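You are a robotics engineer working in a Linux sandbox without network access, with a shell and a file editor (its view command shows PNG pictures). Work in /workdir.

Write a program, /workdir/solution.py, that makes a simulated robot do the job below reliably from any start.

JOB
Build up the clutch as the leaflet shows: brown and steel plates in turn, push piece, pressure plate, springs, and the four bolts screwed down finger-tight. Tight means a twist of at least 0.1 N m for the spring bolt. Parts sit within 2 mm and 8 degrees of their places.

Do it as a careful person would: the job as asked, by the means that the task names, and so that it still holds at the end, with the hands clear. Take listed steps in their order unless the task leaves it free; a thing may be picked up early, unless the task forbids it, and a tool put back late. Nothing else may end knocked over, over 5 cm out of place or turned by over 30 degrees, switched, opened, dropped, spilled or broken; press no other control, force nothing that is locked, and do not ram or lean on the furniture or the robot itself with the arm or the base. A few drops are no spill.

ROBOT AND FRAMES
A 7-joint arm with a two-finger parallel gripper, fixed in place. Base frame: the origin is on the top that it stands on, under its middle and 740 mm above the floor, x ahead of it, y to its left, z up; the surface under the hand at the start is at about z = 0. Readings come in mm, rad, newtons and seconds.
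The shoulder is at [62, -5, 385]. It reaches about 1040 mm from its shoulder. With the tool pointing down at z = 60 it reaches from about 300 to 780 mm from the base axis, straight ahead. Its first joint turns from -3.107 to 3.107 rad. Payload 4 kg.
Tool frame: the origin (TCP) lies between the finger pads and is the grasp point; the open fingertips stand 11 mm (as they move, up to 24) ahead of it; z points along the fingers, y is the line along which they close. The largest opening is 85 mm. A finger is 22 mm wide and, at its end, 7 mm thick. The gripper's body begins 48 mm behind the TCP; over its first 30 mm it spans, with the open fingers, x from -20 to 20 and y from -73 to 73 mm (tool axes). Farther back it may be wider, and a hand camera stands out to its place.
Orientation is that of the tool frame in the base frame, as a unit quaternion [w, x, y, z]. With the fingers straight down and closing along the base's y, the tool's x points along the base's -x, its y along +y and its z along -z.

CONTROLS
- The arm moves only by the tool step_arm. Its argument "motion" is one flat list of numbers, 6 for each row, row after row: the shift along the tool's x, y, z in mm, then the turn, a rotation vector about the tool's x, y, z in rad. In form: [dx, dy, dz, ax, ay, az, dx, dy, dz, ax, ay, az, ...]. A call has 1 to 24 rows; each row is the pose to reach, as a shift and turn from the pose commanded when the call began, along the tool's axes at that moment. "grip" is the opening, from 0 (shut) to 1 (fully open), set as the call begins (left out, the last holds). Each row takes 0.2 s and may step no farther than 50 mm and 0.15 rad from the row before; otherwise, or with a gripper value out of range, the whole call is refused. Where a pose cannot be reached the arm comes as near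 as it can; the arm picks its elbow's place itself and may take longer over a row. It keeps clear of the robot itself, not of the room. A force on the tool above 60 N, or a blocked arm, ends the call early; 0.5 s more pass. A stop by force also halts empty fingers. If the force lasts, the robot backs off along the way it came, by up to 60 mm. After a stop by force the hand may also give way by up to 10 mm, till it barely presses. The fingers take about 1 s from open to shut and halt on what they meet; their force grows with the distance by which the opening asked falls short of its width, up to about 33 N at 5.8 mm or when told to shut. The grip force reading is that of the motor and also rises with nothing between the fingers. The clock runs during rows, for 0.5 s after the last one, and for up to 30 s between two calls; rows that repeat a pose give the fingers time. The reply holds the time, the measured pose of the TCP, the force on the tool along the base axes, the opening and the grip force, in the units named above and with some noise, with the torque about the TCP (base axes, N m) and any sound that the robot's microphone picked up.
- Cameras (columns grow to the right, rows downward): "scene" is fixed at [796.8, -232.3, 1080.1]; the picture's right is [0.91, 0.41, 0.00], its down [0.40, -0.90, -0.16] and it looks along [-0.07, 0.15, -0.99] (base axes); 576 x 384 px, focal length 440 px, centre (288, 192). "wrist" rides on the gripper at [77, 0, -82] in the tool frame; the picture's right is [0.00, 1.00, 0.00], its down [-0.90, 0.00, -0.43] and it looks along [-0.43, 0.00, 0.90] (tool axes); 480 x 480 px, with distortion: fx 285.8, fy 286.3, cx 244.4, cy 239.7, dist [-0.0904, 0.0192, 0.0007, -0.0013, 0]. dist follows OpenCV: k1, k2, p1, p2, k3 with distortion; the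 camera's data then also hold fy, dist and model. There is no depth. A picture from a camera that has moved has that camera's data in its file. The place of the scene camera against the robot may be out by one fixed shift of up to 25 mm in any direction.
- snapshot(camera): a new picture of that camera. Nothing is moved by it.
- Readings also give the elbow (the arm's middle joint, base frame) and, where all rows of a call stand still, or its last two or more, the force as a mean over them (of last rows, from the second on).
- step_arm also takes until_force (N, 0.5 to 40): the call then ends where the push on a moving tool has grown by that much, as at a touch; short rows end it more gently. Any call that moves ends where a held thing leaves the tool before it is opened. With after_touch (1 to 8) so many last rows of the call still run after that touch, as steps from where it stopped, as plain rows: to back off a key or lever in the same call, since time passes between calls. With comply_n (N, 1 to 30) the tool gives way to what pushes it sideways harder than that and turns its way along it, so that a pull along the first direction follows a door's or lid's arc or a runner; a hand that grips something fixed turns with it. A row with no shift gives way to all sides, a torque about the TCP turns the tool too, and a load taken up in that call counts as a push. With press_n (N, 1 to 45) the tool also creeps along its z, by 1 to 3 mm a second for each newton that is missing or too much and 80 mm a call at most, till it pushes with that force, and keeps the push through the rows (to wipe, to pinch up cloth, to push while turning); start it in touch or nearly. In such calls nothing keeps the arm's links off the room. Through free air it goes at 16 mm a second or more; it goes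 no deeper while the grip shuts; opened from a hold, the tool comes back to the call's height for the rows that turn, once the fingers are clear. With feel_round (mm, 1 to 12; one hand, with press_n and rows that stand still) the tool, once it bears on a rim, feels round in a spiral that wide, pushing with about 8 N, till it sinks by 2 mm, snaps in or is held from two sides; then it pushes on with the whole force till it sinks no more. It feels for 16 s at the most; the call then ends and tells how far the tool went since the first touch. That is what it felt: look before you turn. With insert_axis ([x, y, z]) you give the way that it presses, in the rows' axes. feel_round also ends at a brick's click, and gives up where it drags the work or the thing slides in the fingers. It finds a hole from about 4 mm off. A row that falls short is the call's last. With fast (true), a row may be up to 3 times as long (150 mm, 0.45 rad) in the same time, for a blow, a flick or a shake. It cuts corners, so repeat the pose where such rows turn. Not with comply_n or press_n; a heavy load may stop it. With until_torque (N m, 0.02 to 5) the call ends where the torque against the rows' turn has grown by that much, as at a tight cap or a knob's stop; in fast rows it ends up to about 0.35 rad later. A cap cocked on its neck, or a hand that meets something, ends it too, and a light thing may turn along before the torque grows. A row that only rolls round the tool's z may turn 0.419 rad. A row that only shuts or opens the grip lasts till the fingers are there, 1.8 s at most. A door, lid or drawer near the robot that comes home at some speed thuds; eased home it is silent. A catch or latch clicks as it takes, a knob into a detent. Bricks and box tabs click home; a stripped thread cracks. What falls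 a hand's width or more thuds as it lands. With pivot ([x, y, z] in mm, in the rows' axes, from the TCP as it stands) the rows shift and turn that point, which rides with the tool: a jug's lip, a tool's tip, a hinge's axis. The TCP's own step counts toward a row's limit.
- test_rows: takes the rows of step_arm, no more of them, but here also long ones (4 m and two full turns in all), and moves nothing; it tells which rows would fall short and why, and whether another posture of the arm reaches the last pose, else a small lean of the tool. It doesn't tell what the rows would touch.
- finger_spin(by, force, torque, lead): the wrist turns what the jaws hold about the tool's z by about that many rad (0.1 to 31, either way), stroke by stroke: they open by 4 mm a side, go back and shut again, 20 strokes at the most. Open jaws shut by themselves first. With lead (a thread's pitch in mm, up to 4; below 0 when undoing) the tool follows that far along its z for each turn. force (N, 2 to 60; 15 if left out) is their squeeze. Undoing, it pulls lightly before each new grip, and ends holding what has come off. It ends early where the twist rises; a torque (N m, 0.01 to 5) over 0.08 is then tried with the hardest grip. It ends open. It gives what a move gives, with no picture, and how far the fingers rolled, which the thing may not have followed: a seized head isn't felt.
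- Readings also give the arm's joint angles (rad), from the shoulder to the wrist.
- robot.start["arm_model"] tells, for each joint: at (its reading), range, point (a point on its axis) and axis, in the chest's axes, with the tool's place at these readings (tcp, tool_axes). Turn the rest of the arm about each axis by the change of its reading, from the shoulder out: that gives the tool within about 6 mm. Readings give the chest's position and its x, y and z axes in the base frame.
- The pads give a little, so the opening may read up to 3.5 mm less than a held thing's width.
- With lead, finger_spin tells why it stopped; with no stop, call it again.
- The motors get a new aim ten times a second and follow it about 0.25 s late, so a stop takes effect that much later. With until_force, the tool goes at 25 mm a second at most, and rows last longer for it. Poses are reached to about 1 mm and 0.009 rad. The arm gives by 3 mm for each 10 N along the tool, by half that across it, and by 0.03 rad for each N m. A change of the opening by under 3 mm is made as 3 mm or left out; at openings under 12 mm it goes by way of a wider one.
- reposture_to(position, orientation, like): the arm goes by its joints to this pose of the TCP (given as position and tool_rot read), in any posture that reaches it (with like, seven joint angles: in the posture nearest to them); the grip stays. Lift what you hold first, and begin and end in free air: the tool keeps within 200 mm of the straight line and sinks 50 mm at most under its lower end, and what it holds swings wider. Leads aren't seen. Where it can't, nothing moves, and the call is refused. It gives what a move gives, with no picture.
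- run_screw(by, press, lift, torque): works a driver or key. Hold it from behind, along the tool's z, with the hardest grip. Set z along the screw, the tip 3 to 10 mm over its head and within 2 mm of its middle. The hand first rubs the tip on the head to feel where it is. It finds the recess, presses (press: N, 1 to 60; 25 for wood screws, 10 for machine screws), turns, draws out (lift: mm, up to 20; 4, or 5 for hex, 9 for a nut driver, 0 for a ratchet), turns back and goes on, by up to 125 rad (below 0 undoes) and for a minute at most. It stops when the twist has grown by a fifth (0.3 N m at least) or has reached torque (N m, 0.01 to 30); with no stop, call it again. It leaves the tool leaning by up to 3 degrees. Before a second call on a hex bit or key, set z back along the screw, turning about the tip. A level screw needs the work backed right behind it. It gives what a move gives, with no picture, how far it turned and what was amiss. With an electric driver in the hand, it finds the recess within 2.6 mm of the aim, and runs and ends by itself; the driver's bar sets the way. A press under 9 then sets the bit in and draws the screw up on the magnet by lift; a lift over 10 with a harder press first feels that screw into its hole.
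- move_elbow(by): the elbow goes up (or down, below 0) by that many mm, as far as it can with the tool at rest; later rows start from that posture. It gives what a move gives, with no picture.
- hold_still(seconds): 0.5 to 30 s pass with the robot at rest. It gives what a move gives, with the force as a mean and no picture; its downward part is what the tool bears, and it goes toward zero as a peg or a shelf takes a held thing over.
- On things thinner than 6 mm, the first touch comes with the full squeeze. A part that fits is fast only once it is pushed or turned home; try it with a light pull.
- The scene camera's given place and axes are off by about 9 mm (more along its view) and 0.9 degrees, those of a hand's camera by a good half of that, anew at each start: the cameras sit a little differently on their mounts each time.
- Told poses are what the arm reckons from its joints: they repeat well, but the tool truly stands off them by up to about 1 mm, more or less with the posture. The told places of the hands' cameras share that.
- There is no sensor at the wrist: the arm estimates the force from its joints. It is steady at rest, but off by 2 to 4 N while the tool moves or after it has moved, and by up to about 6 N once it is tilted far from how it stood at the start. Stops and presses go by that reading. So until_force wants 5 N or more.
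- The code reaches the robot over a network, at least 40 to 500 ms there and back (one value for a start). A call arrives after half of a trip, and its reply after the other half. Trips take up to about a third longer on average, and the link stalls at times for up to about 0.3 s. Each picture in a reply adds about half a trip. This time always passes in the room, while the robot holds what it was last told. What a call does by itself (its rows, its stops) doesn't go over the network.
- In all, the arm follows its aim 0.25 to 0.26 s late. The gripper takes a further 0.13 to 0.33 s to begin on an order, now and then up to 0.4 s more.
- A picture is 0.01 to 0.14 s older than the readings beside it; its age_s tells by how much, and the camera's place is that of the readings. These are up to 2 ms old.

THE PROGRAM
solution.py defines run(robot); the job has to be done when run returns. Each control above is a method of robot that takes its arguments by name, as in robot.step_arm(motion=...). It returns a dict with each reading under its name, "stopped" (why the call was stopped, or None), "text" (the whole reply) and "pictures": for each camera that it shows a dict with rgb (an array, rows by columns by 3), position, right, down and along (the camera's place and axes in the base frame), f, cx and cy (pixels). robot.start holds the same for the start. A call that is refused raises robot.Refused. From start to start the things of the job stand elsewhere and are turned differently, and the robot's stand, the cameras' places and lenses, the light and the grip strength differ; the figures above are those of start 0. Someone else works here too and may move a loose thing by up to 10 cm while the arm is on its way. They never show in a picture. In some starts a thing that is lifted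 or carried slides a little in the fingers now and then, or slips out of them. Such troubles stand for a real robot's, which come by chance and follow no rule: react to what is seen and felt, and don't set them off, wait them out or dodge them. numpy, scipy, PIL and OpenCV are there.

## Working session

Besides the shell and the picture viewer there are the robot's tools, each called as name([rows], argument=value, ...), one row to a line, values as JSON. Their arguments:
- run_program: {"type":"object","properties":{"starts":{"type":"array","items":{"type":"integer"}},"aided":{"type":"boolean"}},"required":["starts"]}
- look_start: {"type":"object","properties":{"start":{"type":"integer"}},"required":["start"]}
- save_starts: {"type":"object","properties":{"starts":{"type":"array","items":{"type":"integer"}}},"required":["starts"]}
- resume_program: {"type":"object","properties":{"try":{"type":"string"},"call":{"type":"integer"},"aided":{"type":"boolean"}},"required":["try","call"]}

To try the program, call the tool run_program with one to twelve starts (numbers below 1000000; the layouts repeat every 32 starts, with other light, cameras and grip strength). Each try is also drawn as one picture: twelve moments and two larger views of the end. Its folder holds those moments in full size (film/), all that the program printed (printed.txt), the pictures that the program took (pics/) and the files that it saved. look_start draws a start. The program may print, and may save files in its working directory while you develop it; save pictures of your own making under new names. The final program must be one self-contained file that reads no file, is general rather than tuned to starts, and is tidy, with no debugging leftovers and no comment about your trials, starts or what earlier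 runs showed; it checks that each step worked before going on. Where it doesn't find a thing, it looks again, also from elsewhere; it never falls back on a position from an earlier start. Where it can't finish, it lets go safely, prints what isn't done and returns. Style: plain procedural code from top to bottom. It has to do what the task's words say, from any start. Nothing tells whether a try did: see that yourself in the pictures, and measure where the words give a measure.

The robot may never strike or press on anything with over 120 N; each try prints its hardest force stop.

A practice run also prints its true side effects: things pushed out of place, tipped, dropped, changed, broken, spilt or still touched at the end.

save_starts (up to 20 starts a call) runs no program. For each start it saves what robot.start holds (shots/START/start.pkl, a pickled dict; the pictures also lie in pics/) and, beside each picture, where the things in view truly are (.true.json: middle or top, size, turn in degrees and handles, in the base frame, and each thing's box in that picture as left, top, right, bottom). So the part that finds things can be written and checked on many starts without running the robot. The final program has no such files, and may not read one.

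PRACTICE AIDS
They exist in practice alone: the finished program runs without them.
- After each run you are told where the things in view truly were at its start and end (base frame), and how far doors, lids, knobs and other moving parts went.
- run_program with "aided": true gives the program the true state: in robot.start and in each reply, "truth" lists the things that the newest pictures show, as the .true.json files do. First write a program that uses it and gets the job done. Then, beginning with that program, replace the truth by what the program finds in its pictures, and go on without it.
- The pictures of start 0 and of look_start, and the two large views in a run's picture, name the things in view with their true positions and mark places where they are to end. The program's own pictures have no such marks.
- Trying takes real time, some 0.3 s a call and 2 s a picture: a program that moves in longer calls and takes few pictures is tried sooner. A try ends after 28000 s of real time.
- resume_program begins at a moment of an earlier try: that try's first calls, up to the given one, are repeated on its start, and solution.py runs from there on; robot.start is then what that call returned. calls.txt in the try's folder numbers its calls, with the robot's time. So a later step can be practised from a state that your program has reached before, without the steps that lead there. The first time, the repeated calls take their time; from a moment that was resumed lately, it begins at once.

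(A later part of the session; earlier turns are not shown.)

```bash
cd /workdir; cat src/2_vision.py
```

```text
# ---------------------------------------------------------------- pictures

def prepared(shot, width=None):
    """A camera's picture with its lens, its pose and its colours; width is the hand's opening."""
    axes = np.array([shot["right"], shot["down"], shot["along"]], float).T
    smooth = cv2.GaussianBlur(shot["rgb"].astype(np.float32), (0, 0), 0.8)
    red, green, blue = cv2.split(np.log(smooth + 6))
    picture = SimpleNamespace(
        told=pose_of(shot["position"], Rotation.from_matrix(axes).as_rotvec()),
        focal=np.array([shot["f"], shot.get("fy", shot["f"])]),
        centre=np.array([shot["cx"], shot["cy"]]) - 0.5,
        dist=np.array(shot.get("dist", np.zeros(5)), float),
        tones=np.sqrt(shot["rgb"].astype(np.float32) / 255),
        light=green, redness=red - green, blueness=blue - red,
        free=np.ones(green.shape, np.uint8), tool=S.tool, width=width, contrast={}, tints={}, ground={})
    picture.pose = picture.told
    if width is not None:
        remount(picture)
    return picture


def remount(picture):
    """Applies the wrist camera's calibration to a picture and masks the hand in it."""
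    picture.pose = picture.told @ S.mount
    picture.free[:] = 1
    for box in hand_boxes(picture.width)[:6]:
        corners = project(picture, placed(picture.tool, list(product(*box))))
        cv2.fillConvexPoly(picture.free, cv2.convexHull(corners.round().astype(np.int32)), 0)
    half, tip = picture.width / 2, tip_reach(picture.width)
    for side in (1, -1):
        linkage = [(x, side * y, z) for x in (-20, 20)
                   for y, z in ((half, tip - 38), (half + 31, tip - 38), (0, -48), (0, -80), (73, -80))]
        corners = project(picture, placed(picture.tool, linkage))
        cv2.fillConvexPoly(picture.free, cv2.convexHull(corners.round().astype(np.int32)), 0)
    picture.free = cv2.erode(picture.free, np.ones((7, 7), np.uint8), borderValue=0)


def take_picture(camera="wrist"):
    shot = S.robot.snapshot(camera=camera)["pictures"][camera]
    return prepared(shot, S.width if camera == "wrist" else None)


def project(picture, points, pose=None):
    """The pixels (column, row) at which these points show."""
    seen = local(picture.pose if pose is None else pose, points)
    flat = np.clip(seen[..., :2] / np.maximum(seen[..., 2:], 1), -2, 2)
    x, y = flat[..., 0], flat[..., 1]
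    k1, k2, p1, p2, k3 = picture.dist
    square = x * x + y * y
    gain = 1 + square * (k1 + square * (k2 + square * k3))
    bent = np.stack([x * gain + 2 * p1 * x * y + p2 * (square + 2 * x * x),
                     y * gain + p1 * (square + 2 * y * y) + 2 * p2 * x * y], -1)
    return bent * picture.focal + picture.centre


def sample(layer, pixels):
    return map_coordinates(layer, [pixels[..., 1], pixels[..., 0]], order=1, mode="nearest")


def in_view(picture, pixels):
    rows, columns = picture.free.shape
    column, row = np.rint(np.moveaxis(pixels, -1, 0)).astype(int)
    inside = (column > 1) & (column < columns - 2) & (row > 1) & (row < rows - 2)
    return inside & (picture.free[row.clip(0, rows - 1), column.clip(0, columns - 1)] > 0)


def level_grid(middle, half, cell):
    """A level square of points around a middle."""
    steps = np.arange(-round(half / cell), round(half / cell) + 1) * cell
    x, y = np.meshgrid(steps, steps)
    return np.stack([x, y, 0 * x], -1) + middle


def band_mean(values, known, inner, outer, cell):
    """The mean of a map's known values over a round band about each cell, and the known share."""
    size = int(outer / cell) + 1
    radius = np.hypot(*np.mgrid[-size:size + 1, -size:size + 1]) * cell
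    kernel = np.clip((outer - radius) / cell + 0.5, 0, 1) - np.clip((inner - radius) / cell + 0.5, 0, 1) * (inner > 0)
    kernel = (kernel / kernel.sum()).astype(np.float32)
    total, share = (cv2.filter2D(layer.astype(np.float32), -1, kernel, borderType=cv2.BORDER_CONSTANT)
                    for layer in (values * known, known))
    return total / np.maximum(share, 0.05), share


def peaks(score, least, apart):
    """The cells of a map's peaks, the highest first."""
    score, found = score.astype(np.float32), []
    while score.max() > least and len(found) < 12:
        row, column = np.unravel_index(score.argmax(), score.shape)
        found.append((row, column))
        cv2.circle(score, (int(column), int(row)), int(apart), float(least) - 1, -1)
    return found


# ---------------------------------------------------------------- fitting outlines to pictures

def circle(radius, height, count, middle=(0, 0, 0)):
    """An outline: rows of a point and the outline's direction there, in a part's frame."""
    angles = (np.arange(count) + 0.5) * 2 * np.pi / count
    return np.c_[radius * outward(angles) + height * UP + middle, outward(angles + np.pi / 2)]


def trace(picture, pose, outline):
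    """Where an outline shows in a picture, and the directions across it there."""
    pixels = project(picture, placed(pose, outline[:, :3]))
    along = project(picture, placed(pose, outline[:, :3] + 0.1 * outline[:, 3:])) - pixels
    along /= np.maximum(np.linalg.norm(along, axis=-1, keepdims=True), 1e-9)
    return pixels, along[..., ::-1] * (1, -1)


def nearest_edges(picture, pixels, across, reach):
    """How far from each pixel, across the outline, the clearest edge lies, and how clear it is."""
    steps = np.arange(-reach - 2, reach + 2.01, 0.25)
    lines = pixels[:, None] + steps[:, None] * across[:, None]
    along = across[:, None, ::-1] * (1, -1)
    profile = np.array([sum(sample(picture.tones[..., channel], lines + side * along) for side in (-1, 0, 1))
                        for channel in range(3)]) / 3
    slopes = 4 * gaussian_filter1d(profile, 2.5, axis=2, order=1)
    strength = np.sqrt(slopes.mean(0) ** 2 + 9 * slopes.var(0))
    peak = np.zeros(strength.shape, bool)
    peak[:, 8:-8] = (strength[:, 8:-8] >= strength[:, 7:-9]) & (strength[:, 8:-8] > strength[:, 9:-7])
    best = (peak * np.sqrt(strength) * np.exp(-0.5 * (steps / reach) ** 2)).argmax(1).clip(1)
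    index = np.arange(len(best))
    before, top, after = (strength[index, best + k] for k in (-1, 0, 1))
    shift = steps[best] + 0.125 * np.clip((before - after) / np.minimum(before - 2 * top + after, -1e-9), -1, 1)
    return shift, peak[index, best] * top / (top + 0.012)


def fit(pictures, outline_for, pose, spread, reaches, axes=np.eye(3)):
    """Fits a part's pose to the edges in pictures. Returns the pose and the share that agrees.

    outline_for gives the outline seen from a place in the part's frame. spread tells how far
    each of the pose's shifts and turns along the axes may plausibly be off; zero holds it fixed.
    """
    spread, change, agreeing = np.array(spread, float), np.zeros(6), 0.0

    def changed(by):
        shift, turn = (by * spread).reshape(2, 3) @ axes.T
        return moved_to(pose_of(turn=turn) @ pose, pose[:3, 3] + shift)

    for reach in reaches:
        matches = []
        for picture in pictures:
            outline = outline_for(local(changed(change), picture.pose[:3, 3]))
            pixels, across = trace(picture, changed(change), outline)
            seen = in_view(picture, pixels)
            if seen.sum() > 5:
                shift, weight = nearest_edges(picture, pixels[seen], across[seen], reach)
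                edges = pixels[seen] + shift[:, None] * across[seen]
                matches.append((picture, outline[seen, :3], edges, across[seen], weight))
        if not matches:
            return pose, 0.0

        def misses(by):
            trial = changed(by)
            return np.concatenate([((project(picture, placed(trial, points)) - edges) * across).sum(1)
                                   for picture, points, edges, across, _ in matches])

        weights = np.concatenate([match[4] for match in matches])
        slopes = np.array([(misses(change + 0.01 * axis) - misses(change)) / 0.01 for axis in np.eye(6)]).T
        for _ in range(6):
            miss = misses(change)
            trust = weights / (1 + (miss / (0.3 * reach)) ** 2) ** 2
            change = change - np.linalg.solve(slopes.T * trust @ slopes + np.eye(6), slopes.T @ (trust * miss) + change)
        agreeing = float(np.mean((abs(misses(change)) < 0.8) & (weights > 0.4)))
    return changed(change), agreeing


def edge_scores(picture, points, directions, blur):
    """For many trial outlines at once: how clearly the picture has edges along each of them."""
    if blur not in picture.contrast:
        smooth = cv2.GaussianBlur(picture.tones, (0, 0), blur)
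        grey = smooth.mean(2, keepdims=True)
        layers = np.concatenate([grey, 1.7 * (smooth - grey)], 2)
        slope = np.gradient(layers, axis=1) + 1j * np.gradient(layers, axis=0)
        power = (abs(slope) ** 2).sum(2)
        picture.contrast[blur] = (slope ** 2).sum(2) / (power + (0.012 / blur) ** 2)
    pixels = project(picture, points)
    along = (project(picture, points + 0.1 * directions) - pixels) @ (1, 1j)
    field = picture.contrast[blur]
    value = sample(field.real, pixels) + 1j * sample(field.imag, pixels)
    agreement = -(value * np.conj(along) ** 2).real / np.maximum(abs(along) ** 2, 1e-12)
    seen = in_view(picture, pixels)
    return (np.maximum(agreement, 0) ** 2 * seen).sum(-1) / np.maximum(seen.sum(-1), 0.3 * seen.shape[-1])


def shift_scores(pictures, outline_for, pose, shifts, blur):
    """For each of these shifts of a part, how well its outline lies on edges."""
    scores = 0
    for picture in pictures:
        outline = outline_for(local(pose, picture.pose[:3, 3]))
        scores = scores + edge_scores(picture, placed(pose, outline[:, :3]) + shifts[:, None],
                                      outline[:, 3:] @ pose[:3, :3].T, blur) / len(pictures)
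    return scores


# ---------------------------------------------------------------- the basket and the calibration

def find_board(picture):
    """The board's rough pose from the scene camera: the basket's green foot, and the brown plates."""
    grid = level_grid((500, 0, 20), 700, 2.5)
    pixels = project(picture, grid)
    seen = in_view(picture, pixels)
    redness, blueness = sample(picture.redness, pixels), sample(picture.blueness, pixels)
    redness, blueness = redness - np.median(redness[seen]), blueness - np.median(blueness[seen])
    green = np.clip(np.minimum(-redness - 0.1, 0.06 - redness - blueness) / 0.08, 0, 1)
    inside, outside = (band_mean(blueness, seen, *band, 2.5)[0] for band in ((0, 62), (85, 105)))
    foot, share = band_mean(green, seen, 66, 78, 2.5)
    score = (foot - band_mean(green, seen, 82, 95, 2.5)[0] + 0.5 * np.clip(inside - outside, -1, 0.4)) * (share > 0.95)
    basket = grid[np.unravel_index(score.argmax(), score.shape)]
    brown = band_mean(redness, seen, 43, 52, 2.5)[0] - np.maximum(
        band_mean(redness, seen, 25, 36, 2.5)[0], band_mean(redness, seen, 60, 70, 2.5)[0])
    brown[(np.linalg.norm(grid - basket, axis=2) > 420) | (share < 0.7)] = 0
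    plates = [grid[cell] for cell in peaks(brown, max(0.05, 0.5 * brown.max()), 40)]
    if score.max() < 0.24 or not plates:
        return None
    x, y, _ = np.mean(plates, axis=0) - basket
    return pose_of(basket * (1, 1, 0), (np.arctan2(y, x) - np.arctan2(-70, -255)) * UP)


def post_outline(eye):
    return np.vstack([circle(radius, 0, 24, post) for post in POSTS for radius in (4, 6)])


def find_posts(picture, guess, within):
    """Searches a picture for the four post tops around a guess. Returns their pose, or None."""
    best = (0.0, None)
    for height in (-8, -4, 0, 4, 8):
        grid = level_grid(guess[:3, 3] + height * UP, within + 40, 0.5)
        pixels = project(picture, grid)
        light, seen = sample(picture.light, pixels), in_view(picture, pixels)
        bore, wall, around = (band_mean(light, seen, *band, 0.5)[0] for band in ((0, 3), (4.3, 5.7), (6.8, 8)))
        response = np.clip(np.minimum(wall - bore, 2 * (wall - around)), 0, 1) * seen
        size = len(grid) - 120
        for angle in heading_of(guess) + np.arange(-45, 45, 1.5) * DEG:
            corners = np.rint(placed(spin(angle), POSTS) / 0.5).astype(int) + 60
            total = sum(response[y:y + size, x:x + size] for x, y, _ in corners)
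            row, column = np.unravel_index(total.argmax(), total.shape)
            if total.max() > best[0]:
                best = (total.max(), pose_of(grid[row + 60, column + 60], angle * UP))
    if best[1] is None:
        return None
    pose, agreeing = fit([picture], post_outline, best[1], (3, 3, 6, 0, 0, 0.05), (2.5, 1.5, 1.5))
    return pose if agreeing > 0.42 else None


def adjust_mount(views, posts, height_spread):
    """Finds the camera's mount and the posts' pose that agree best with all views of the posts."""
    pixels = [project(picture, placed(seen, POSTS)) for picture, seen in views]

    def misses(x):
        mount = pose_of(x[:3], x[3:6] / 200)
        points = placed(moved_to(spin(x[9] / 25) @ posts, posts[:3, 3] + x[6:9]), POSTS)
        slips = x[10:].reshape(-1, 3)
        seen = [(project(picture, points + slip, picture.told @ mount) - target).ravel() / 0.15
                for (picture, _), target, slip in zip(views, pixels, slips)]
        return np.concatenate(seen + [x[:3] / 5, x[3:6] / 2, [x[8] / height_spread], slips.ravel() / 0.25])

    x = least_squares(misses, np.zeros(10 + 3 * len(views)), loss="soft_l1", f_scale=2).x
    S.mount = pose_of(x[:3], x[3:6] / 200)
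    return moved_to(spin(x[9] / 25) @ posts, posts[:3, 3] + x[6:9])
```

```bash
cd /workdir; cat src/3_parts.py
```

```text
# ---------------------------------------------------------------- how the parts look

def line(start, end, count):
    way = np.subtract(end, start, dtype=float)
    return np.c_[start + np.outer((np.arange(count) + 0.5) / count, way), np.tile(way / np.linalg.norm(way), (count, 1))]


def repeated(outline, times):
    """An outline copied so many times round the z axis."""
    turns = [spin(2 * np.pi * k / times) for k in range(times)]
    return np.vstack([placed(turn, outline.reshape(-1, 3)).reshape(-1, 6) for turn in turns])


def arc(radius, start, end, count):
    angles = np.linspace(start, end, count) * DEG
    return np.c_[radius * outward(angles), outward(angles + np.pi / 2)]


@cache
def ring_outline(kind):
    """A ring's edges, each running with the plate on its left. A tab or a gap lies along x."""
    if kind == "friction plate":
        return repeated(np.vstack([
            arc(53.5, 11, 34, 6), arc(41, 0, 37.5, 6) * (1, 1, 1, -1, -1, -1), line((61.5, -4.5, 0), (61.5, 4.5, 0), 3),
            line((54.5, -6, 0), (60.5, -6, 0), 3), line((60.5, 6, 0), (54.5, 6, 0), 3)]), 8)
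    tooth = np.vstack([line((37.5, 3, 0), (37.5, -3, 0), 2), line((40, 4.25, 0), (38, 4.25, 0), 2),
                       line((38, -4.25, 0), (40, -4.25, 0), 2)])
    return repeated(np.vstack([arc(53.5, 0, 25, 6), arc(41, -4, 4, 2) * (1, 1, 1, -1, -1, -1),
                               placed(spin(15 * DEG), tooth.reshape(-1, 3)).reshape(-1, 6)]), 12)


def buried(kind, points):
    """Which of these points, in a part's frame, lie inside it."""
    radius, inside = np.hypot(points[..., 0], points[..., 1]), False
    for outer, low, high in LOOKS[kind]:
        across = radius
        if kind == "bolt" and outer == HEX_CORNER:
            across = abs(points @ outward(np.array([30, 90, 150]) * DEG).T).max(-1) / np.cos(30 * DEG)
        inside = inside | (across < outer - 0.05) & (points[..., 2] > low + 0.05) & (points[..., 2] < high - 0.05)
    return inside


def outline_of(kind, eye):
    """The edges of a part that can be seen from a place in its frame."""
    if kind in RINGS:
        edges = ring_outline(kind).copy()
        wall_hidden = np.cross(edges[:, 3:], eye - edges[:, :3])[:, 2] > 0
        edges[:, 2] = np.sign(eye[2]) * SHAPES[kind][0][2] * wall_hidden
        return edges
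    edges = []
    for radius, low, high in LOOKS[kind]:
        if kind == "bolt" and radius == HEX_CORNER:
            corner, neighbour = radius * outward([0, 60 * DEG])
            edges.append(repeated(np.vstack([line(corner + z * UP, neighbour + z * UP, 4) for z in (low, high)]
                                            + [line(corner + low * UP, corner + high * UP, 4)]), 6))
            continue
        edges += [circle(radius, z, int(min(4 * radius, 72))) for z in (low, high)[high - low < 1:]]
        graze = np.arccos(min(radius / np.hypot(*eye[:2]), 1))
        for side in radius * outward(np.arctan2(eye[1], eye[0]) + np.array([graze, -graze])):
            edges.append(line(side + low * UP, side + high * UP, int((high - low) / 2) + 1))
    if kind == "spring":
        edges += [circle(7.3, z, 32) for z in LOOKS[kind][0][1:]]
    if kind == "pressure plate":
        edges += [circle(6.8, 7.5, 32, post) for post in POSTS] + [circle(radius, 24.5, 28) for radius in (7.1, 11.2)]
    edges = np.vstack(edges)
    sights = eye - edges[:, :3]
    sights /= np.linalg.norm(sights, axis=1, keepdims=True)
    steps = np.r_[0.3, 0.7, np.arange(1.2, 30, 1.0)][:, None, None]
    return edges[~buried(kind, edges[:, :3] + steps * sights).any(0)]


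def tint(picture, kind):
    """How much each pixel has the colour of this kind of part, judged against the board's wood."""
    if kind in picture.tints:
        return picture.tints[kind]
    red, blue = picture.redness - S.wood[0], picture.blueness - S.wood[1]
    if kind == "friction plate":
        margin = np.minimum((red - 0.06) / 0.08, (blue + 0.62) / 0.15)
    elif kind == "push piece":
        margin = (-blue - 0.42) / 0.25
    elif kind == "spring":
        margin = (blue - 0.55) / 0.3
    else:
        margin = np.minimum(np.minimum((blue - 0.1) / 0.14, (0.7 - blue) / 0.15), (red + 0.3) / 0.08)
    picture.tints[kind] = np.clip(margin, 0, 1).astype(np.float32)
    return picture.tints[kind]


def measure_wood(pictures):
    points = placed(S.board, [(side * x, y, BOARD_TOP) for side in (-1, 1) for x in range(120, 400, 10) for y in (-72, 76)])
    colours = []
    for picture in pictures:
        pixels = project(picture, points)
        pixels = pixels[in_view(picture, pixels)]
        colours.append(np.c_[sample(picture.redness, pixels), sample(picture.blueness, pixels)])
    S.wood = np.median(np.vstack(colours), axis=0)


# ---------------------------------------------------------------- a part's exact pose

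def colour_share(pictures, kind, pose, shifts):
    """For each of these shifts of a part, how much of its body shows its colour."""
    body = np.vstack([circle(max(radius - 6, 0.6 * radius), (low + high) / 2, 6 + int(radius / 3))[:, :3]
                      for radius, low, high in SHAPES[kind]])
    total, count = 0, 0
    for picture in pictures:
        pixels = project(picture, placed(pose, body) + shifts[:, None])
        seen = in_view(picture, pixels)
        total, count = total + (sample(tint(picture, kind), pixels) * seen).sum(1), count + seen.sum(1)
    return total / np.maximum(count, 0.3 * len(body))


def refit(pictures, kind, pose, spread, reaches=(3, 2, 1.5), axes=np.eye(3)):
    """Fits a part from a close guess. Returns its pose and how well the pictures bear it out."""
    pose, agreeing = fit(pictures, partial(outline_of, kind), pose, spread, reaches, axes)
    return pose, agreeing * min(1.0, colour_share(pictures, kind, pose, np.zeros((1, 3)))[0] / 0.6)


def best_yaw(pictures, kind, pose):
    """The part turned about its own axis so that its tabs, teeth, holes or flats lie on edges."""
    if kind not in PERIODS:
        return pose
    turns = [pose @ spin(angle) for angle in np.arange(-0.5, 0.5, 1 / 15) * PERIODS[kind]]
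    return max(turns, key=lambda turn: shift_scores(pictures, partial(outline_of, kind), turn, np.zeros((1, 3)), 1.2))


def likeliest(pictures, kind, trials, count):
    """Of trial poses, each with its trial shifts, the few that match colour and edges best."""
    ranked, blur = [], 3.0 if kind in PLATES else 1.8
    for pose, shifts in trials:
        colour = colour_share(pictures, kind, pose, shifts)
        likely = np.argsort(-colour)[:max(150, len(shifts) // 8)]
        scores = 0.5 * colour[likely] + shift_scores(pictures, partial(outline_of, kind), pose, shifts[likely], blur)
        ranked.append((scores.max(), moved_to(pose, pose[:3, 3] + shifts[likely[scores.argmax()]])))
    return [pose for _, pose in sorted(ranked, key=lambda trial: -trial[0])[:count]]


def resting(kind, lean, heading):
    """A part's pose on a floor at height zero, its z leaning towards the heading."""
    turn = spin(heading) @ pose_of(turn=(0, lean, 0)) @ spin(30 * DEG)
    return raised(turn, -placed(turn, surface_points(kind))[:, 2].min())


def resolve(pictures, kind, guess, within, floors, leans, relief):
    """Searches pictures around a guess for a part that leans by one of these angles on one of these floors."""
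    shifts = level_grid(guess[:3, 3] * (1, 1, 0), within, 3.0 if kind in PLATES else 2.0).reshape(-1, 3)
    layers = [shifts + floor * UP for floor in floors]
    trials = []
    for lean in leans:
        if lean % 180 == 0:
            trials += [(resting(kind, lean * DEG, 0), layer) for layer in layers]
        else:
            step = 15 if lean in RESTING_LEANS.get(kind, ()) else 30
            trials += [(resting(kind, lean * DEG, heading * DEG), np.vstack(layers)) for heading in range(0, 360, step)]
    results = []
    for pose in [best_yaw(pictures, kind, guess), *likeliest(pictures, kind, trials, 6)]:
        pose = refit(pictures, kind, pose, (4, 4, 4, 0.1, 0.1, 0), (7, 4, 2.5) if kind in PLATES else (4, 2.5))[0]
        pose, quality = refit(pictures, kind, best_yaw(pictures, kind, pose), (2, 2, 2, 0.1, 0.1, 0.1))
        sunk = kind == "bolt" and pose[2, 3] < relief[cells_of(level_grid(pose[:3, 3], 3, 3))].min() - 2.5
        results.append((pose, 0.0 if sunk else quality))
    return max(results, key=lambda result: result[1] - 0.015 * lean_of(result[0]))


def leaning(pose, lean):
    """The pose with its z brought to this angle from the vertical."""
    axis = np.cross(pose[:3, 2], UP)
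    turn = axis / max(np.linalg.norm(axis), 1e-9) * (lean_of(pose) - lean)
    return moved_to(pose_of(turn=turn) @ pose, pose[:3, 3])


def floors_near(kind, place, relief):
    """The commonest heights on which a part may rest near a place."""
    under = relief[cells_of(level_grid(place, 60 if kind in PLATES else 22, 2))]
    heights, counts = np.unique(2 * np.rint(under / 2), return_counts=True)
    return list(heights[np.argsort(-counts)[:4]])


def pose_in(pictures, kind, guess, within, relief, floors=()):
    """The pose of a part that lies near a guess, on the relief or on these floors, and its quality."""
    floors, leans = [*floors_near(kind, guess[:3, 3], relief), *floors], RESTING_LEANS.get(kind, (0,))
    pose, quality = resolve(pictures, kind, guess, within, floors, leans, relief)
    if quality < 0.55:
        floors = np.arange(min(floors), max(floors) + 6, 7)
        odd_leans = (10, 20, 32, 45, 60) if kind in PLATES else (20, 40, 78, 140)
        propped = resolve(pictures, kind, guess, within, floors, odd_leans, relief)
        if propped[1] > quality + 0.05:
            pose, quality = propped
    if kind == "spring" and pose[2, 2] < 0:
        pose = pose @ pose_of(turn=(np.pi, 0, 0))
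    for lean in np.array(leans) * DEG:
        if quality and abs(lean_of(pose) - lean) < 7 * DEG:
            at_rest = refit(pictures, kind, best_yaw(pictures, kind, leaning(pose, lean)), (2, 2, 2, 0, 0, 0.1))
            if at_rest[1] > quality - 0.04:
                return at_rest
    return pose, quality


# ---------------------------------------------------------------- spotting parts from high up

def work_grid():
    return np.meshgrid(np.arange(*WORK_AREA[:2], CELL), np.arange(*WORK_AREA[2:], CELL))


def ground_view(picture, height):
    """The pixels that show the work area at this height, and how far to trust each of them."""
    if height not in picture.ground:
        x, y = work_grid()
        eye = local(S.board, picture.pose[:3, 3])
        pixels = project(picture, placed(S.board, np.dstack([x, y, 0 * x + height])))
        slope_x, slope_y = (eye[0] - x) / (eye[2] - height), (eye[1] - y) / (eye[2] - height)
        weight = np.exp(-3 * (slope_x ** 2 + slope_y ** 2))
        for top, radius in ((40, 76), (RIM_TOP, 62)):
            weight *= np.hypot(x + slope_x * (top - height), y + slope_y * (top - height)) > radius
        weight *= (height == 0) | (y - slope_y * height > S.table_edge)
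        picture.ground[height] = pixels.astype(np.float32), weight.astype(np.float32)
    return picture.ground[height]


def colour_map(pictures, kind, height):
    """How much of a part's colour shows over the work area at this height, and what of it is seen."""
    total, weights = 0, 0
    for picture in pictures:
        pixels, weight = ground_view(picture, height)
        weight = weight * cv2.remap(picture.free, pixels, None, cv2.INTER_NEAREST)
        total = total + weight * cv2.remap(tint(picture, kind), pixels, None, cv2.INTER_LINEAR)
        weights = weights + weight
    return total / np.maximum(weights, 1e-3), weights > 0.03


def likeness(kind, colour, known):
    """How much the colour map about each cell looks like this kind of part."""
    def mean(values, inner, outer):
        value, share = band_mean(values, known, inner, outer, CELL)
        return value * np.minimum(share / 0.7, 1)

    if kind in RINGS:
        return mean(colour, 43, 52) - 0.5 * mean(colour, 20, 34) - 0.5 * mean(colour, 64, 72)
    if kind == "pressure plate":
        return np.minimum(mean(colour, 43, 52), mean(colour, 10, 38)) - mean(colour, 60, 70)
    return mean(colour, 0, 9) - 0.7 * mean(colour, 16, 20)


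def measure_table(pictures):
    """Finds how far bare table reaches: to its front edge, and back to the leaflet's foot."""
    x, y = work_grid()
    (grey, known), (blue, _) = (colour_map(pictures, kind, 0) for kind in ("bolt", "spring"))
    covered = ((grey + blue > 0.3) | ~known).astype(np.uint8)
    covered = cv2.morphologyEx(covered, cv2.MORPH_CLOSE, np.ones((3, 3), np.uint8))
    covered = cv2.morphologyEx(covered, cv2.MORPH_OPEN, np.ones((3, 17), np.uint8)) > 0
    foot = minimum_filter1d(np.where(covered & (y > 95), y, y.max()).min(0), 25) - 5
    S.leaflet_foot = np.interp(np.arange(-600, 600), x[0], foot)
    S.table_edge = np.median(np.where(covered & (y < -240), y, y.min()).max(0)) + 3
    S.bare = bare_relief()


def hide(pictures, points, margin):
    """Masks what shows at these points, and so many pixels around them."""
    for picture in pictures:
        pixels = project(picture, points)
        shade = np.zeros_like(picture.free)
        shade[tuple(np.rint(pixels[in_view(picture, pixels)][:, ::-1]).astype(int).T)] = 1
        picture.free[cv2.dilate(shade, np.ones((2 * margin + 1,) * 2, np.uint8)) > 0] = 0


def spots_of(pictures, kind):
    """Rough places of whatever looks like this kind of part outside the basket, the likeliest first."""
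    x, y = work_grid()
    heights, scores = (4, 14, 24, 34), []
    for height in heights:
        colour, known = colour_map(pictures, kind, height)
        score = likeness(kind, colour, known & (np.hypot(x, y) > 78))
        scores.append(score * (y < S.leaflet_foot[x.astype(int) + 600] - 12))
    level = np.argmax(scores, axis=0)
    cells = peaks(np.max(scores, axis=0), *((0.3, 22) if kind in PLATES else (0.2, 9)))
    return [placed(S.board, (x[cell], y[cell], heights[level[cell]])) for cell in cells]


def nearest_views(pictures, place):
    """The three pictures that show a place from nearest above."""
    around = place + 20 * outward(np.arange(6))
    showing = [picture for picture in pictures if in_view(picture, project(picture, around)).mean() > 0.4]
    return sorted(showing, key=lambda picture: np.linalg.norm((picture.pose[:3, 3] - place)[:2]))[:3]


def new_part(kind, pose, quality=0.0):
    return SimpleNamespace(kind=kind, pose=pose, quality=quality, measured=quality > 0.5, tries=0, tight=False)


def parts_in(pictures):
    """Lists the loose parts outside the basket that pictures from high up show."""
    S.parts = []
    for kind in COUNTS:
        missing = COUNTS[kind] - sum(part.kind == kind for part in S.fitted)
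        relief, found = relief_without(), []
        for place in spots_of(pictures, kind)[:missing + 2 * (missing > 0)]:
            views = nearest_views(pictures, place)
            if not views:
                continue
            pose, quality = pose_in(views, kind, pose_of(place), 9, relief)
            if all(distance(pose, other.pose) > 8 for other in found):
                found.append(new_part(kind, pose, quality))
        found.sort(key=lambda part: -part.quality)
        S.parts += found[:missing]
        S.spares[kind] = found[missing:]
        for part in found[:missing]:
            if part.measured and kind != "spring":
                hide(pictures, placed(part.pose, surface_points(kind)), 4)
```

```bash
cd /workdir; cat src/4_look.py
```

```text
# ---------------------------------------------------------------- looking

def bearing_of(point):
    """The direction from the shoulder to a point, seen from above."""
    return float(np.arctan2(point[1] - S.shoulder[1], point[0] - S.shoulder[0]))


def eye_on(target, tool, away, back, aside=0.0):
    """The tool shifted so that its camera sees the target at this distance and these angles."""
    sight = np.array([-np.tan(back), np.tan(aside), 1.0])
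    return moved_to(tool, target - tool[:3, :3] @ (EYE + away * sight / np.linalg.norm(sight)))


def look_at(target, away, angles=((10, 0),), turn=0.0):
    """Pictures of a place, one for each pair of viewing angles; turn asks for another side."""
    relief, hand = widened(relief_without(), 6), hand_points(85)
    walls, options = widened(S.bare, 12), []
    for heading, tilt in product(np.arange(-120, 121, 30) * DEG, np.array([-30, -15, 0, 12, 24, 36, 48]) * DEG):
        tools = [eye_on(target, hand_down(bearing_of(target) + heading, tilt), away, back * DEG, aside * DEG)
                 for back, aside in angles]
        joints = [joints_for(tool) for tool in tools]
        if any(j is None for j in joints) or min(arm_clearance(j, hand, relief) for j in joints) < 15:
            continue
        sights = np.array([np.linspace(target, placed(tool, EYE), 30)[4:] for tool in tools])
        hidden = (sights[..., 2] < walls[cells_of(sights)]).any(1).sum()
        cost = max(map(awkwardness, joints)) + 2 * abs(tilt - 6 * DEG) + abs(heading - turn) * (2 if turn else 0.2)
        options.append((cost + 2 * hidden, tools))
    if not options:
        return []
    tools = min(options, key=lambda option: option[0])[1]
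    if distance(tools[-1], S.tool) < distance(tools[0], S.tool):
        tools.reverse()
    if not travel(tools[0], 85):
        return []
    return [take_picture() for tool in tools if tool is tools[0] or not move(tool)]


def set_board(posts):
    S.board = raised(posts, -POST_TOP)
    S.bare = bare_relief()


def posts_pose():
    return raised(S.board, POST_TOP)


def locate_basket():
    """Finds the basket with the scene camera and then its posts with the wrist camera."""
    for swing in (0.0, 0.5, -0.5, 0.0):
        if swing:
            goal = moved_to(hand_down(swing), S.shoulder + 450 * outward(swing) + 50 * UP)
            move(moved_to(S.aim, (*S.aim[:2, 3], goal[2, 3])))
            reposture(goal, joints_for(goal))
        S.board = find_board(take_picture("scene"))
        if S.board is None:
            continue
        S.bare = widened(bare_relief(), 50)
        for picture in look_at(posts_pose()[:3, 3], 205, turn=swing):
            posts = find_posts(picture, posts_pose(), 70)
            if posts is not None:
                set_board(posts)
                return
    raise RuntimeError("the basket was not found")


def calibrate():
    """Views the posts with the hand turned all round, and feels their height with a fingertip."""
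    middle, views = posts_pose()[:3, 3], []
    for heading, height, aside in ((0, 170, 0), (-130, 170, 0), (-130, 65, 0), (-45, 65, 0), (45, 65, 0),
                                   (130, 65, 0), (130, 170, 0), (0, 100, 75), (0, 100, -75)):
        tool = hand_down(bearing_of(middle) + heading * DEG)
        tool = moved_to(tool, middle + height * UP) @ pose_of((-abs(aside), aside, 0))
        if joints_for(tool) is not None and travel(tool):
            picture = take_picture()
            seen = find_posts(picture, posts_pose(), 16)
            if seen is not None:
                views.append((picture, seen))
    if len(views) < 5:
        raise RuntimeError("the posts were not seen well enough to calibrate the camera")
    posts = adjust_mount(views, moved_to(posts_pose(), (*middle[:2], POST_TOP)), 3.0)
    set_board(posts)
    set_grip(0)
    touch = moved_to(hand_down(bearing_of(middle)), placed(posts, POSTS[0]) + tip_reach(0) * UP)
    travel(raised(touch, 30))
    move(raised(touch, 10))
    if not feel_to(raised(touch, -10), 1.5):
        raise RuntimeError("the posts are not where they were seen")
    posts[2, 3] = S.tool[2, 3] - tip_reach(0)
    move(raised(touch, 40))
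    for picture, seen in views:
        remount(picture)
        seen[:] = fit([picture], post_outline, posts, (2, 2, 2, 0, 0, 0.03), (3, 1.5, 1.5))[0]
    set_board(adjust_mount(views, posts, 0.05))


def survey(turn=0.0):
    """Looks over the whole board from high up and lists the loose parts anew."""
    pictures = []
    for x, y in product((0, -165, -330, 165, 330), (-190, -20)):
        patch = placed(S.board, level_grid((x, y, 20), 85, 17).reshape(-1, 3))
        covered = np.zeros(len(patch), bool)
        for picture in pictures:
            sight = picture.pose[:3, 3] - patch
            covered |= in_view(picture, project(picture, patch)) & (np.hypot(*sight[:, :2].T) < 0.8 * sight[:, 2])
        if covered.mean() < 0.95:
            pictures += look_at(placed(S.board, (x, y, 20)), 310, turn=turn)
    if S.wood is None:
        measure_wood(pictures)
        measure_table(pictures)
    parts_in(pictures)


def examine(part, seat, within=9.0, turn=0.0):
    """Measures a part from close by. Tells whether it is about where it was thought to be."""
    place, relief = part.pose[:3, 3], relief_without(part)
    if part.kind in PLATES:
        pictures = look_at(place, 215, ((10, -13), (10, 13)), turn)
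    else:
        pictures = look_at(place, 165, ((0, -22), (30, 0), (0, 22)), turn)
    if not pictures:
        return False
    for other in S.fitted:
        if other.kind == part.kind not in PLATES and other is not part:
            hide(pictures, placed(other.pose, surface_points(other.kind)), 2)
    near_seat = np.linalg.norm((place - seat[:3, 3])[:2]) < 30
    floors = [pose[2, 3] - resting(part.kind, 0, 0)[2, 3] for pose in (seat, part.pose) if near_seat]
    pose, part.quality = pose_in(pictures, part.kind, part.pose, within, relief, floors)
    part.measured = part.quality > 0.45
    if part.measured:
        part.pose = pose
    return part.measured


def begin(robot):
    S.robot, S.aim, S.mount, S.leaflet_foot = robot, None, np.eye(4), 95.0
    S.parts, S.spares, S.fitted, S.table_edge, S.wood = [], {}, [], WORK_AREA[2], None
    measure_arm(robot.start)
    note(robot.start)
```

```bash
cd /workdir; cat src/5_plan.py
```

```text
# ---------------------------------------------------------------- choosing how to take and put a part

def pad_on(point, heading, tilt, across, depth, width):
    """The tool with this point between its pads, so far off their middle and so far from their tips."""
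    return moved_to(hand_down(heading, tilt), point) @ pose_of((-across, 0, depth - tip_reach(width)))


def ring_grips(kind):
    """Pinches across a ring's band, centred on the line along which the pads touch it.

    Yields a cost, the tool's poses in the part's frame, the width, and how far the fingertips may
    press into the floor. A brown plate swivels where a pad's end crosses it at a flat angle.
    """
    for tilt, below, side in product(np.array([0.01, 10, 20, 30, 42, 50]) * DEG, (10, 8, 6.5, 5, 3.7, 2.5), (1, -1)):
        across = min(0, below / (2 * np.sin(tilt)) - 11)
        depth = (below - (across + 11) * np.sin(tilt)) / np.cos(tilt)
        contact = min((below - 1) / np.sin(tilt), 22) / np.cos(tilt)
        swivel = 0.042 / tilt ** 3 * (kind == "friction plate" and below < 22 * np.sin(tilt) + 2.4)
        sink = 2.6 * (below < 3)
        for angle, radius, width, shortest, cost in RING_HOLDS[kind]:
            if contact > shortest:
                grip = spin(angle) @ pad_on((radius, 0, 0), side * np.pi / 2, tilt, across, depth, width)
                cost += 1.5 * tilt + 0.15 * abs(below - 6.5 - 7 * tilt) + swivel + sink + max(0, 8 - contact)
                yield cost, [turn @ grip for turn in turns_of(kind, grip)], width, sink


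def fouls(kind, grip, width):
    """Whether the fingers would meet a wider portion of the part before they shut to this width."""
    x, y, z = local(grip, surface_points(kind)).T
    return ((abs(x) < 12) & (abs(y) > width / 2 + 1.2) & (z < tip_reach(width) + 1)).any()


def solid_grips(part):
    """Grips across a part's axis: on its top end or, where it has toppled, on its rim or stem."""
    down, lean, grips = -part.pose[2, :3], lean_of(part.pose), []
    turns = [spin(np.arctan2(down[1], down[0]) + angle * DEG) for angle in range(0, 360, 15 if abs(down[2]) > 0.9 else 180)]
    for across, depth in product((-7, -3.5, 0, 3.5, 7), (2.5, 4.2, 6.5)):
        level, width, wanted = HOLDS[part.kind]
        for tilt in np.array([0.01, 10, 20, 30, 40, 50, 62]) * DEG:
            contact = min(depth / np.cos(tilt), (11 + across) / np.sin(tilt))
            cost = 2.5 * tilt + 0.4 * abs(wanted - contact) + 0.06 * abs(across + 11 * np.sin(tilt))
            grips.append((cost, pad_on(level * UP, 0, tilt, across, depth, width), width))
        for (level, width, cost), slant in product(SIDE_HOLDS.get(part.kind, ()), np.arange(-24, 61, 12) * DEG):
            if lean > 45 * DEG:
                cost += abs(slant - 0.4) + 0.08 * abs(across) + 5 / depth
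                grips.append((cost, pad_on(level * UP, 0, lean - slant, across, depth, width), width))
    return [(cost, [turn @ grip for turn in turns], width, 0) for cost, grip, width in grips if not fouls(part.kind, grip, width)]


def way_out(tool):
    """The direction along the pads that is nearest to straight up."""
    way = UP - tool[2, 1] * tool[:3, 1]
    return way / np.linalg.norm(way)


def backed_off(tool, by):
    return moved_to(tool, tool[:3, 3] + by * way_out(tool))


def viewpoint(tool):
    """Where the hand waits before a grip, with the part in sight of its camera."""
    return backed_off(tool @ pose_of((0, 0, -32)), 14)


def approach_to(tool, width, reliefs):
    """The roomiest way for the open fingers to stand at a pose: its cost and its opening."""
    for slack, margin, cost in APPROACHES:
        if clearance(tool, hand_points(width + slack), reliefs[margin]) > 0.7:
            return cost, width + slack
    return np.inf, width


def picks_of(part, reliefs, steepest):
    """Ways to grip a part where it lies, the plainest first, with the hand at most so far off its axis."""
    grips = ring_grips(part.kind) if part.kind in RINGS else solid_grips(part)
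    for plainness, poses, width, sink in sorted(grips, key=lambda grip: grip[0]):
        for flip in (0, np.pi) if np.pi - lean_of(poses[0]) <= steepest else ():
            options = []
            for grip in poses @ spin(flip):
                tool = part.pose @ grip
                joints = joints_for(tool) if abs(tool[2, 1]) < 0.8 else None
                if joints is not None:
                    options.append((plainness + awkwardness(joints) + 2 * abs(tool[2, 1]), grip, raised(tool, sink)))
            best = SimpleNamespace(cost=np.inf)
            for cost, grip, tool in sorted(options, key=lambda option: option[0]):
                if cost < best.cost and clearance(tool, hand_points(width), reliefs[0]) > 0.7:
                    crowding, opening = approach_to(tool, width, reliefs)
                    waiting = viewpoint(tool)
                    if (cost + crowding < best.cost and joints_for(waiting) is not None
                            and clearance(waiting, hand_points(opening), reliefs[5]) > 2):
                        best = SimpleNamespace(plainness=plainness, cost=cost + crowding, grip=grip,
                                               width=width, opening=opening, sink=sink)
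            if best.cost < np.inf:
                yield best


def with_part(kind, grip, width):
    """Points of the hand and of the part in it, in the tool frame, and the room that they need."""
    points, room = hand_points(width)
    held = local(grip, surface_points(kind)[::5])
    return np.vstack([points, held]), np.r_[room, np.zeros(len(held))]


def turns_of(kind, grip):
    """The turns of a held part about its axis that leave it looking the same, squared to the hand."""
    if kind in PLATES:
        return [spin(angle) for angle in np.arange(0, 6.2, PERIODS[kind])]
    return [spin(angle + np.arctan2(grip[0, 1], grip[1, 1])) for angle in np.arange(0, 6.2, 15 * DEG)]


def followable(poses):
    """Whether the arm can pass through these poses without a leap of its joints."""
    joints = [joints_for(pose) for pose in poses]
    return all(j is not None for j in joints) and abs(np.diff(joints, axis=0)).max() < 0.5


def best_put(kind, grip, width, start, goals, reliefs, leeway=0):
    """The best way to bring a held part to one of these goals (pose, cost, free fall), or None."""
    puts, turns = [], turns_of(kind, grip)
    hand = [np.concatenate(both) for both in zip(hand_points(width), hand_points(width + 4))]
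    for goal, cost, fall in goals:
        for turn in turns if lean_of(goal) < 0.01 else turns[::12]:
            tool = goal @ turn @ grip
            joints = joints_for(tool) if tool[2, 2] < -0.3 else None
            rise = np.inf if joints is None else max(0, 0.8 - clearance(tool, hand, reliefs[0 if leeway else 1]))
            if rise <= fall + leeway:
                swing = np.linalg.norm(turn_of(start.T @ tool))
                crowding = 0.6 * (clearance(raised(tool, rise), hand, reliefs[3]) < 0.7)
                effort = awkwardness(joints) + 0.08 * rise + 0.25 * swing + crowding + 1.5 * (1 + tool[2, 2])
                puts.append(SimpleNamespace(cost=cost + effort, goal=goal, pose=raised(goal @ turn, rise)))
    body = with_part(kind, grip, width)
    for put in sorted(puts, key=lambda put: put.cost)[:6]:
        put.route = route(start, put.pose @ grip, body, reliefs[14], 12)
        if followable([start, *put.route, put.pose @ grip]):
            return put
    return None


def best_plan(part, goals, reliefs, steepest, patience):
    """The best grip and put that bring a part to one of these goals, or None."""
    best = None
    for pick in picks_of(part, reliefs, steepest) if goals else ():
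        put = best_put(part.kind, pick.grip, pick.width, backed_off(part.pose @ pick.grip, 20), goals, reliefs)
        if put is not None and (best is None or pick.cost + put.cost < best.total):
            best = SimpleNamespace(**vars(pick), total=pick.cost + put.cost, goals=goals, put=put)
        if best is not None:
            patience -= 1
            if patience <= 0 or pick.plainness + goals[0][1] > best.total:
                break
    return best


def direct_plan(part, seat, reliefs, patience):
    """A plan that takes a part straight to its seat; a bolt goes as far as the start of its thread."""
    if part.kind == "bolt":
        goal = (raised(seat, THREAD), 0.0, 0.0)
    else:
        goal = (seat, 0.0, HIGHEST_RELEASE[part.kind] + S.board[2, 3] - seat[2, 3])
    return best_plan(part, [goal], reliefs, 70 * DEG, patience)


def free_spots(relief):
    """A few places on the board with room all round, within easy reach."""
    x, y = work_grid()
    grid = placed(S.board, np.dstack([x, y, 0 * x + BOARD_TOP]))
    room = CELL * cv2.distanceTransform((abs(relief[cells_of(grid)] - grid[..., 2]) < 1).astype(np.uint8), cv2.DIST_L2, 5)
    reach = np.linalg.norm((grid - S.shoulder)[..., :2], axis=2)
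    return [grid[cell] for cell in peaks((np.minimum(room, 45) - abs(reach - 500) / 25) * (room > 25), 5, 45)[:3]]


def rests_for(part, seat, reliefs):
    """Goals in the clear on the board, first those from which the part can be fitted in one go."""
    if part.kind in PLATES:
        spots = [placed(S.board, (x, y, RAIL_TOP)) for x in (-330, -180, 180, 330) for y in (-148, 8)]
        poses = [moved_to(S.board, spot - SHAPES[part.kind][0][1] * UP) for spot in spots
                 if reliefs[0][cells_of(level_grid(spot, 64, 2))].max() < spot[2] + 1]
    else:
        leans = [lean * DEG for lean in RESTING_LEANS[part.kind] if lean < 180]
        poses = [pose_of(spot) @ resting(part.kind, lean, bearing_of(spot) + heading * DEG) @ spin(-30 * DEG)
                 for spot in free_spots(reliefs[0]) for lean in leans
                 for heading in (range(90, 271, 30) if lean else (0,))]
    goals = []
    for pose in poses:
        onward = direct_plan(new_part(part.kind, pose), seat, reliefs, 1)
        goals.append((pose, 0.5 * onward.total + lean_of(pose) if onward else 12.0, 0.0))
    return sorted(goals, key=lambda goal: goal[1])


def reliefs_without(part):
    """The relief widened by several margins; the widest is to carry things by."""
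    relief = relief_without(part)
    return {margin: widened(relief, margin) for margin in (0, 1, 3, 5, 14)}


def plan_for(part, seat):
    """How to grip a part so as to bring it to its seat, or else to a better rest. None if it can't be."""
    reliefs = reliefs_without(part)
    return direct_plan(part, seat, reliefs, 40) or best_plan(part, rests_for(part, seat, reliefs), reliefs, np.pi, 40)
```

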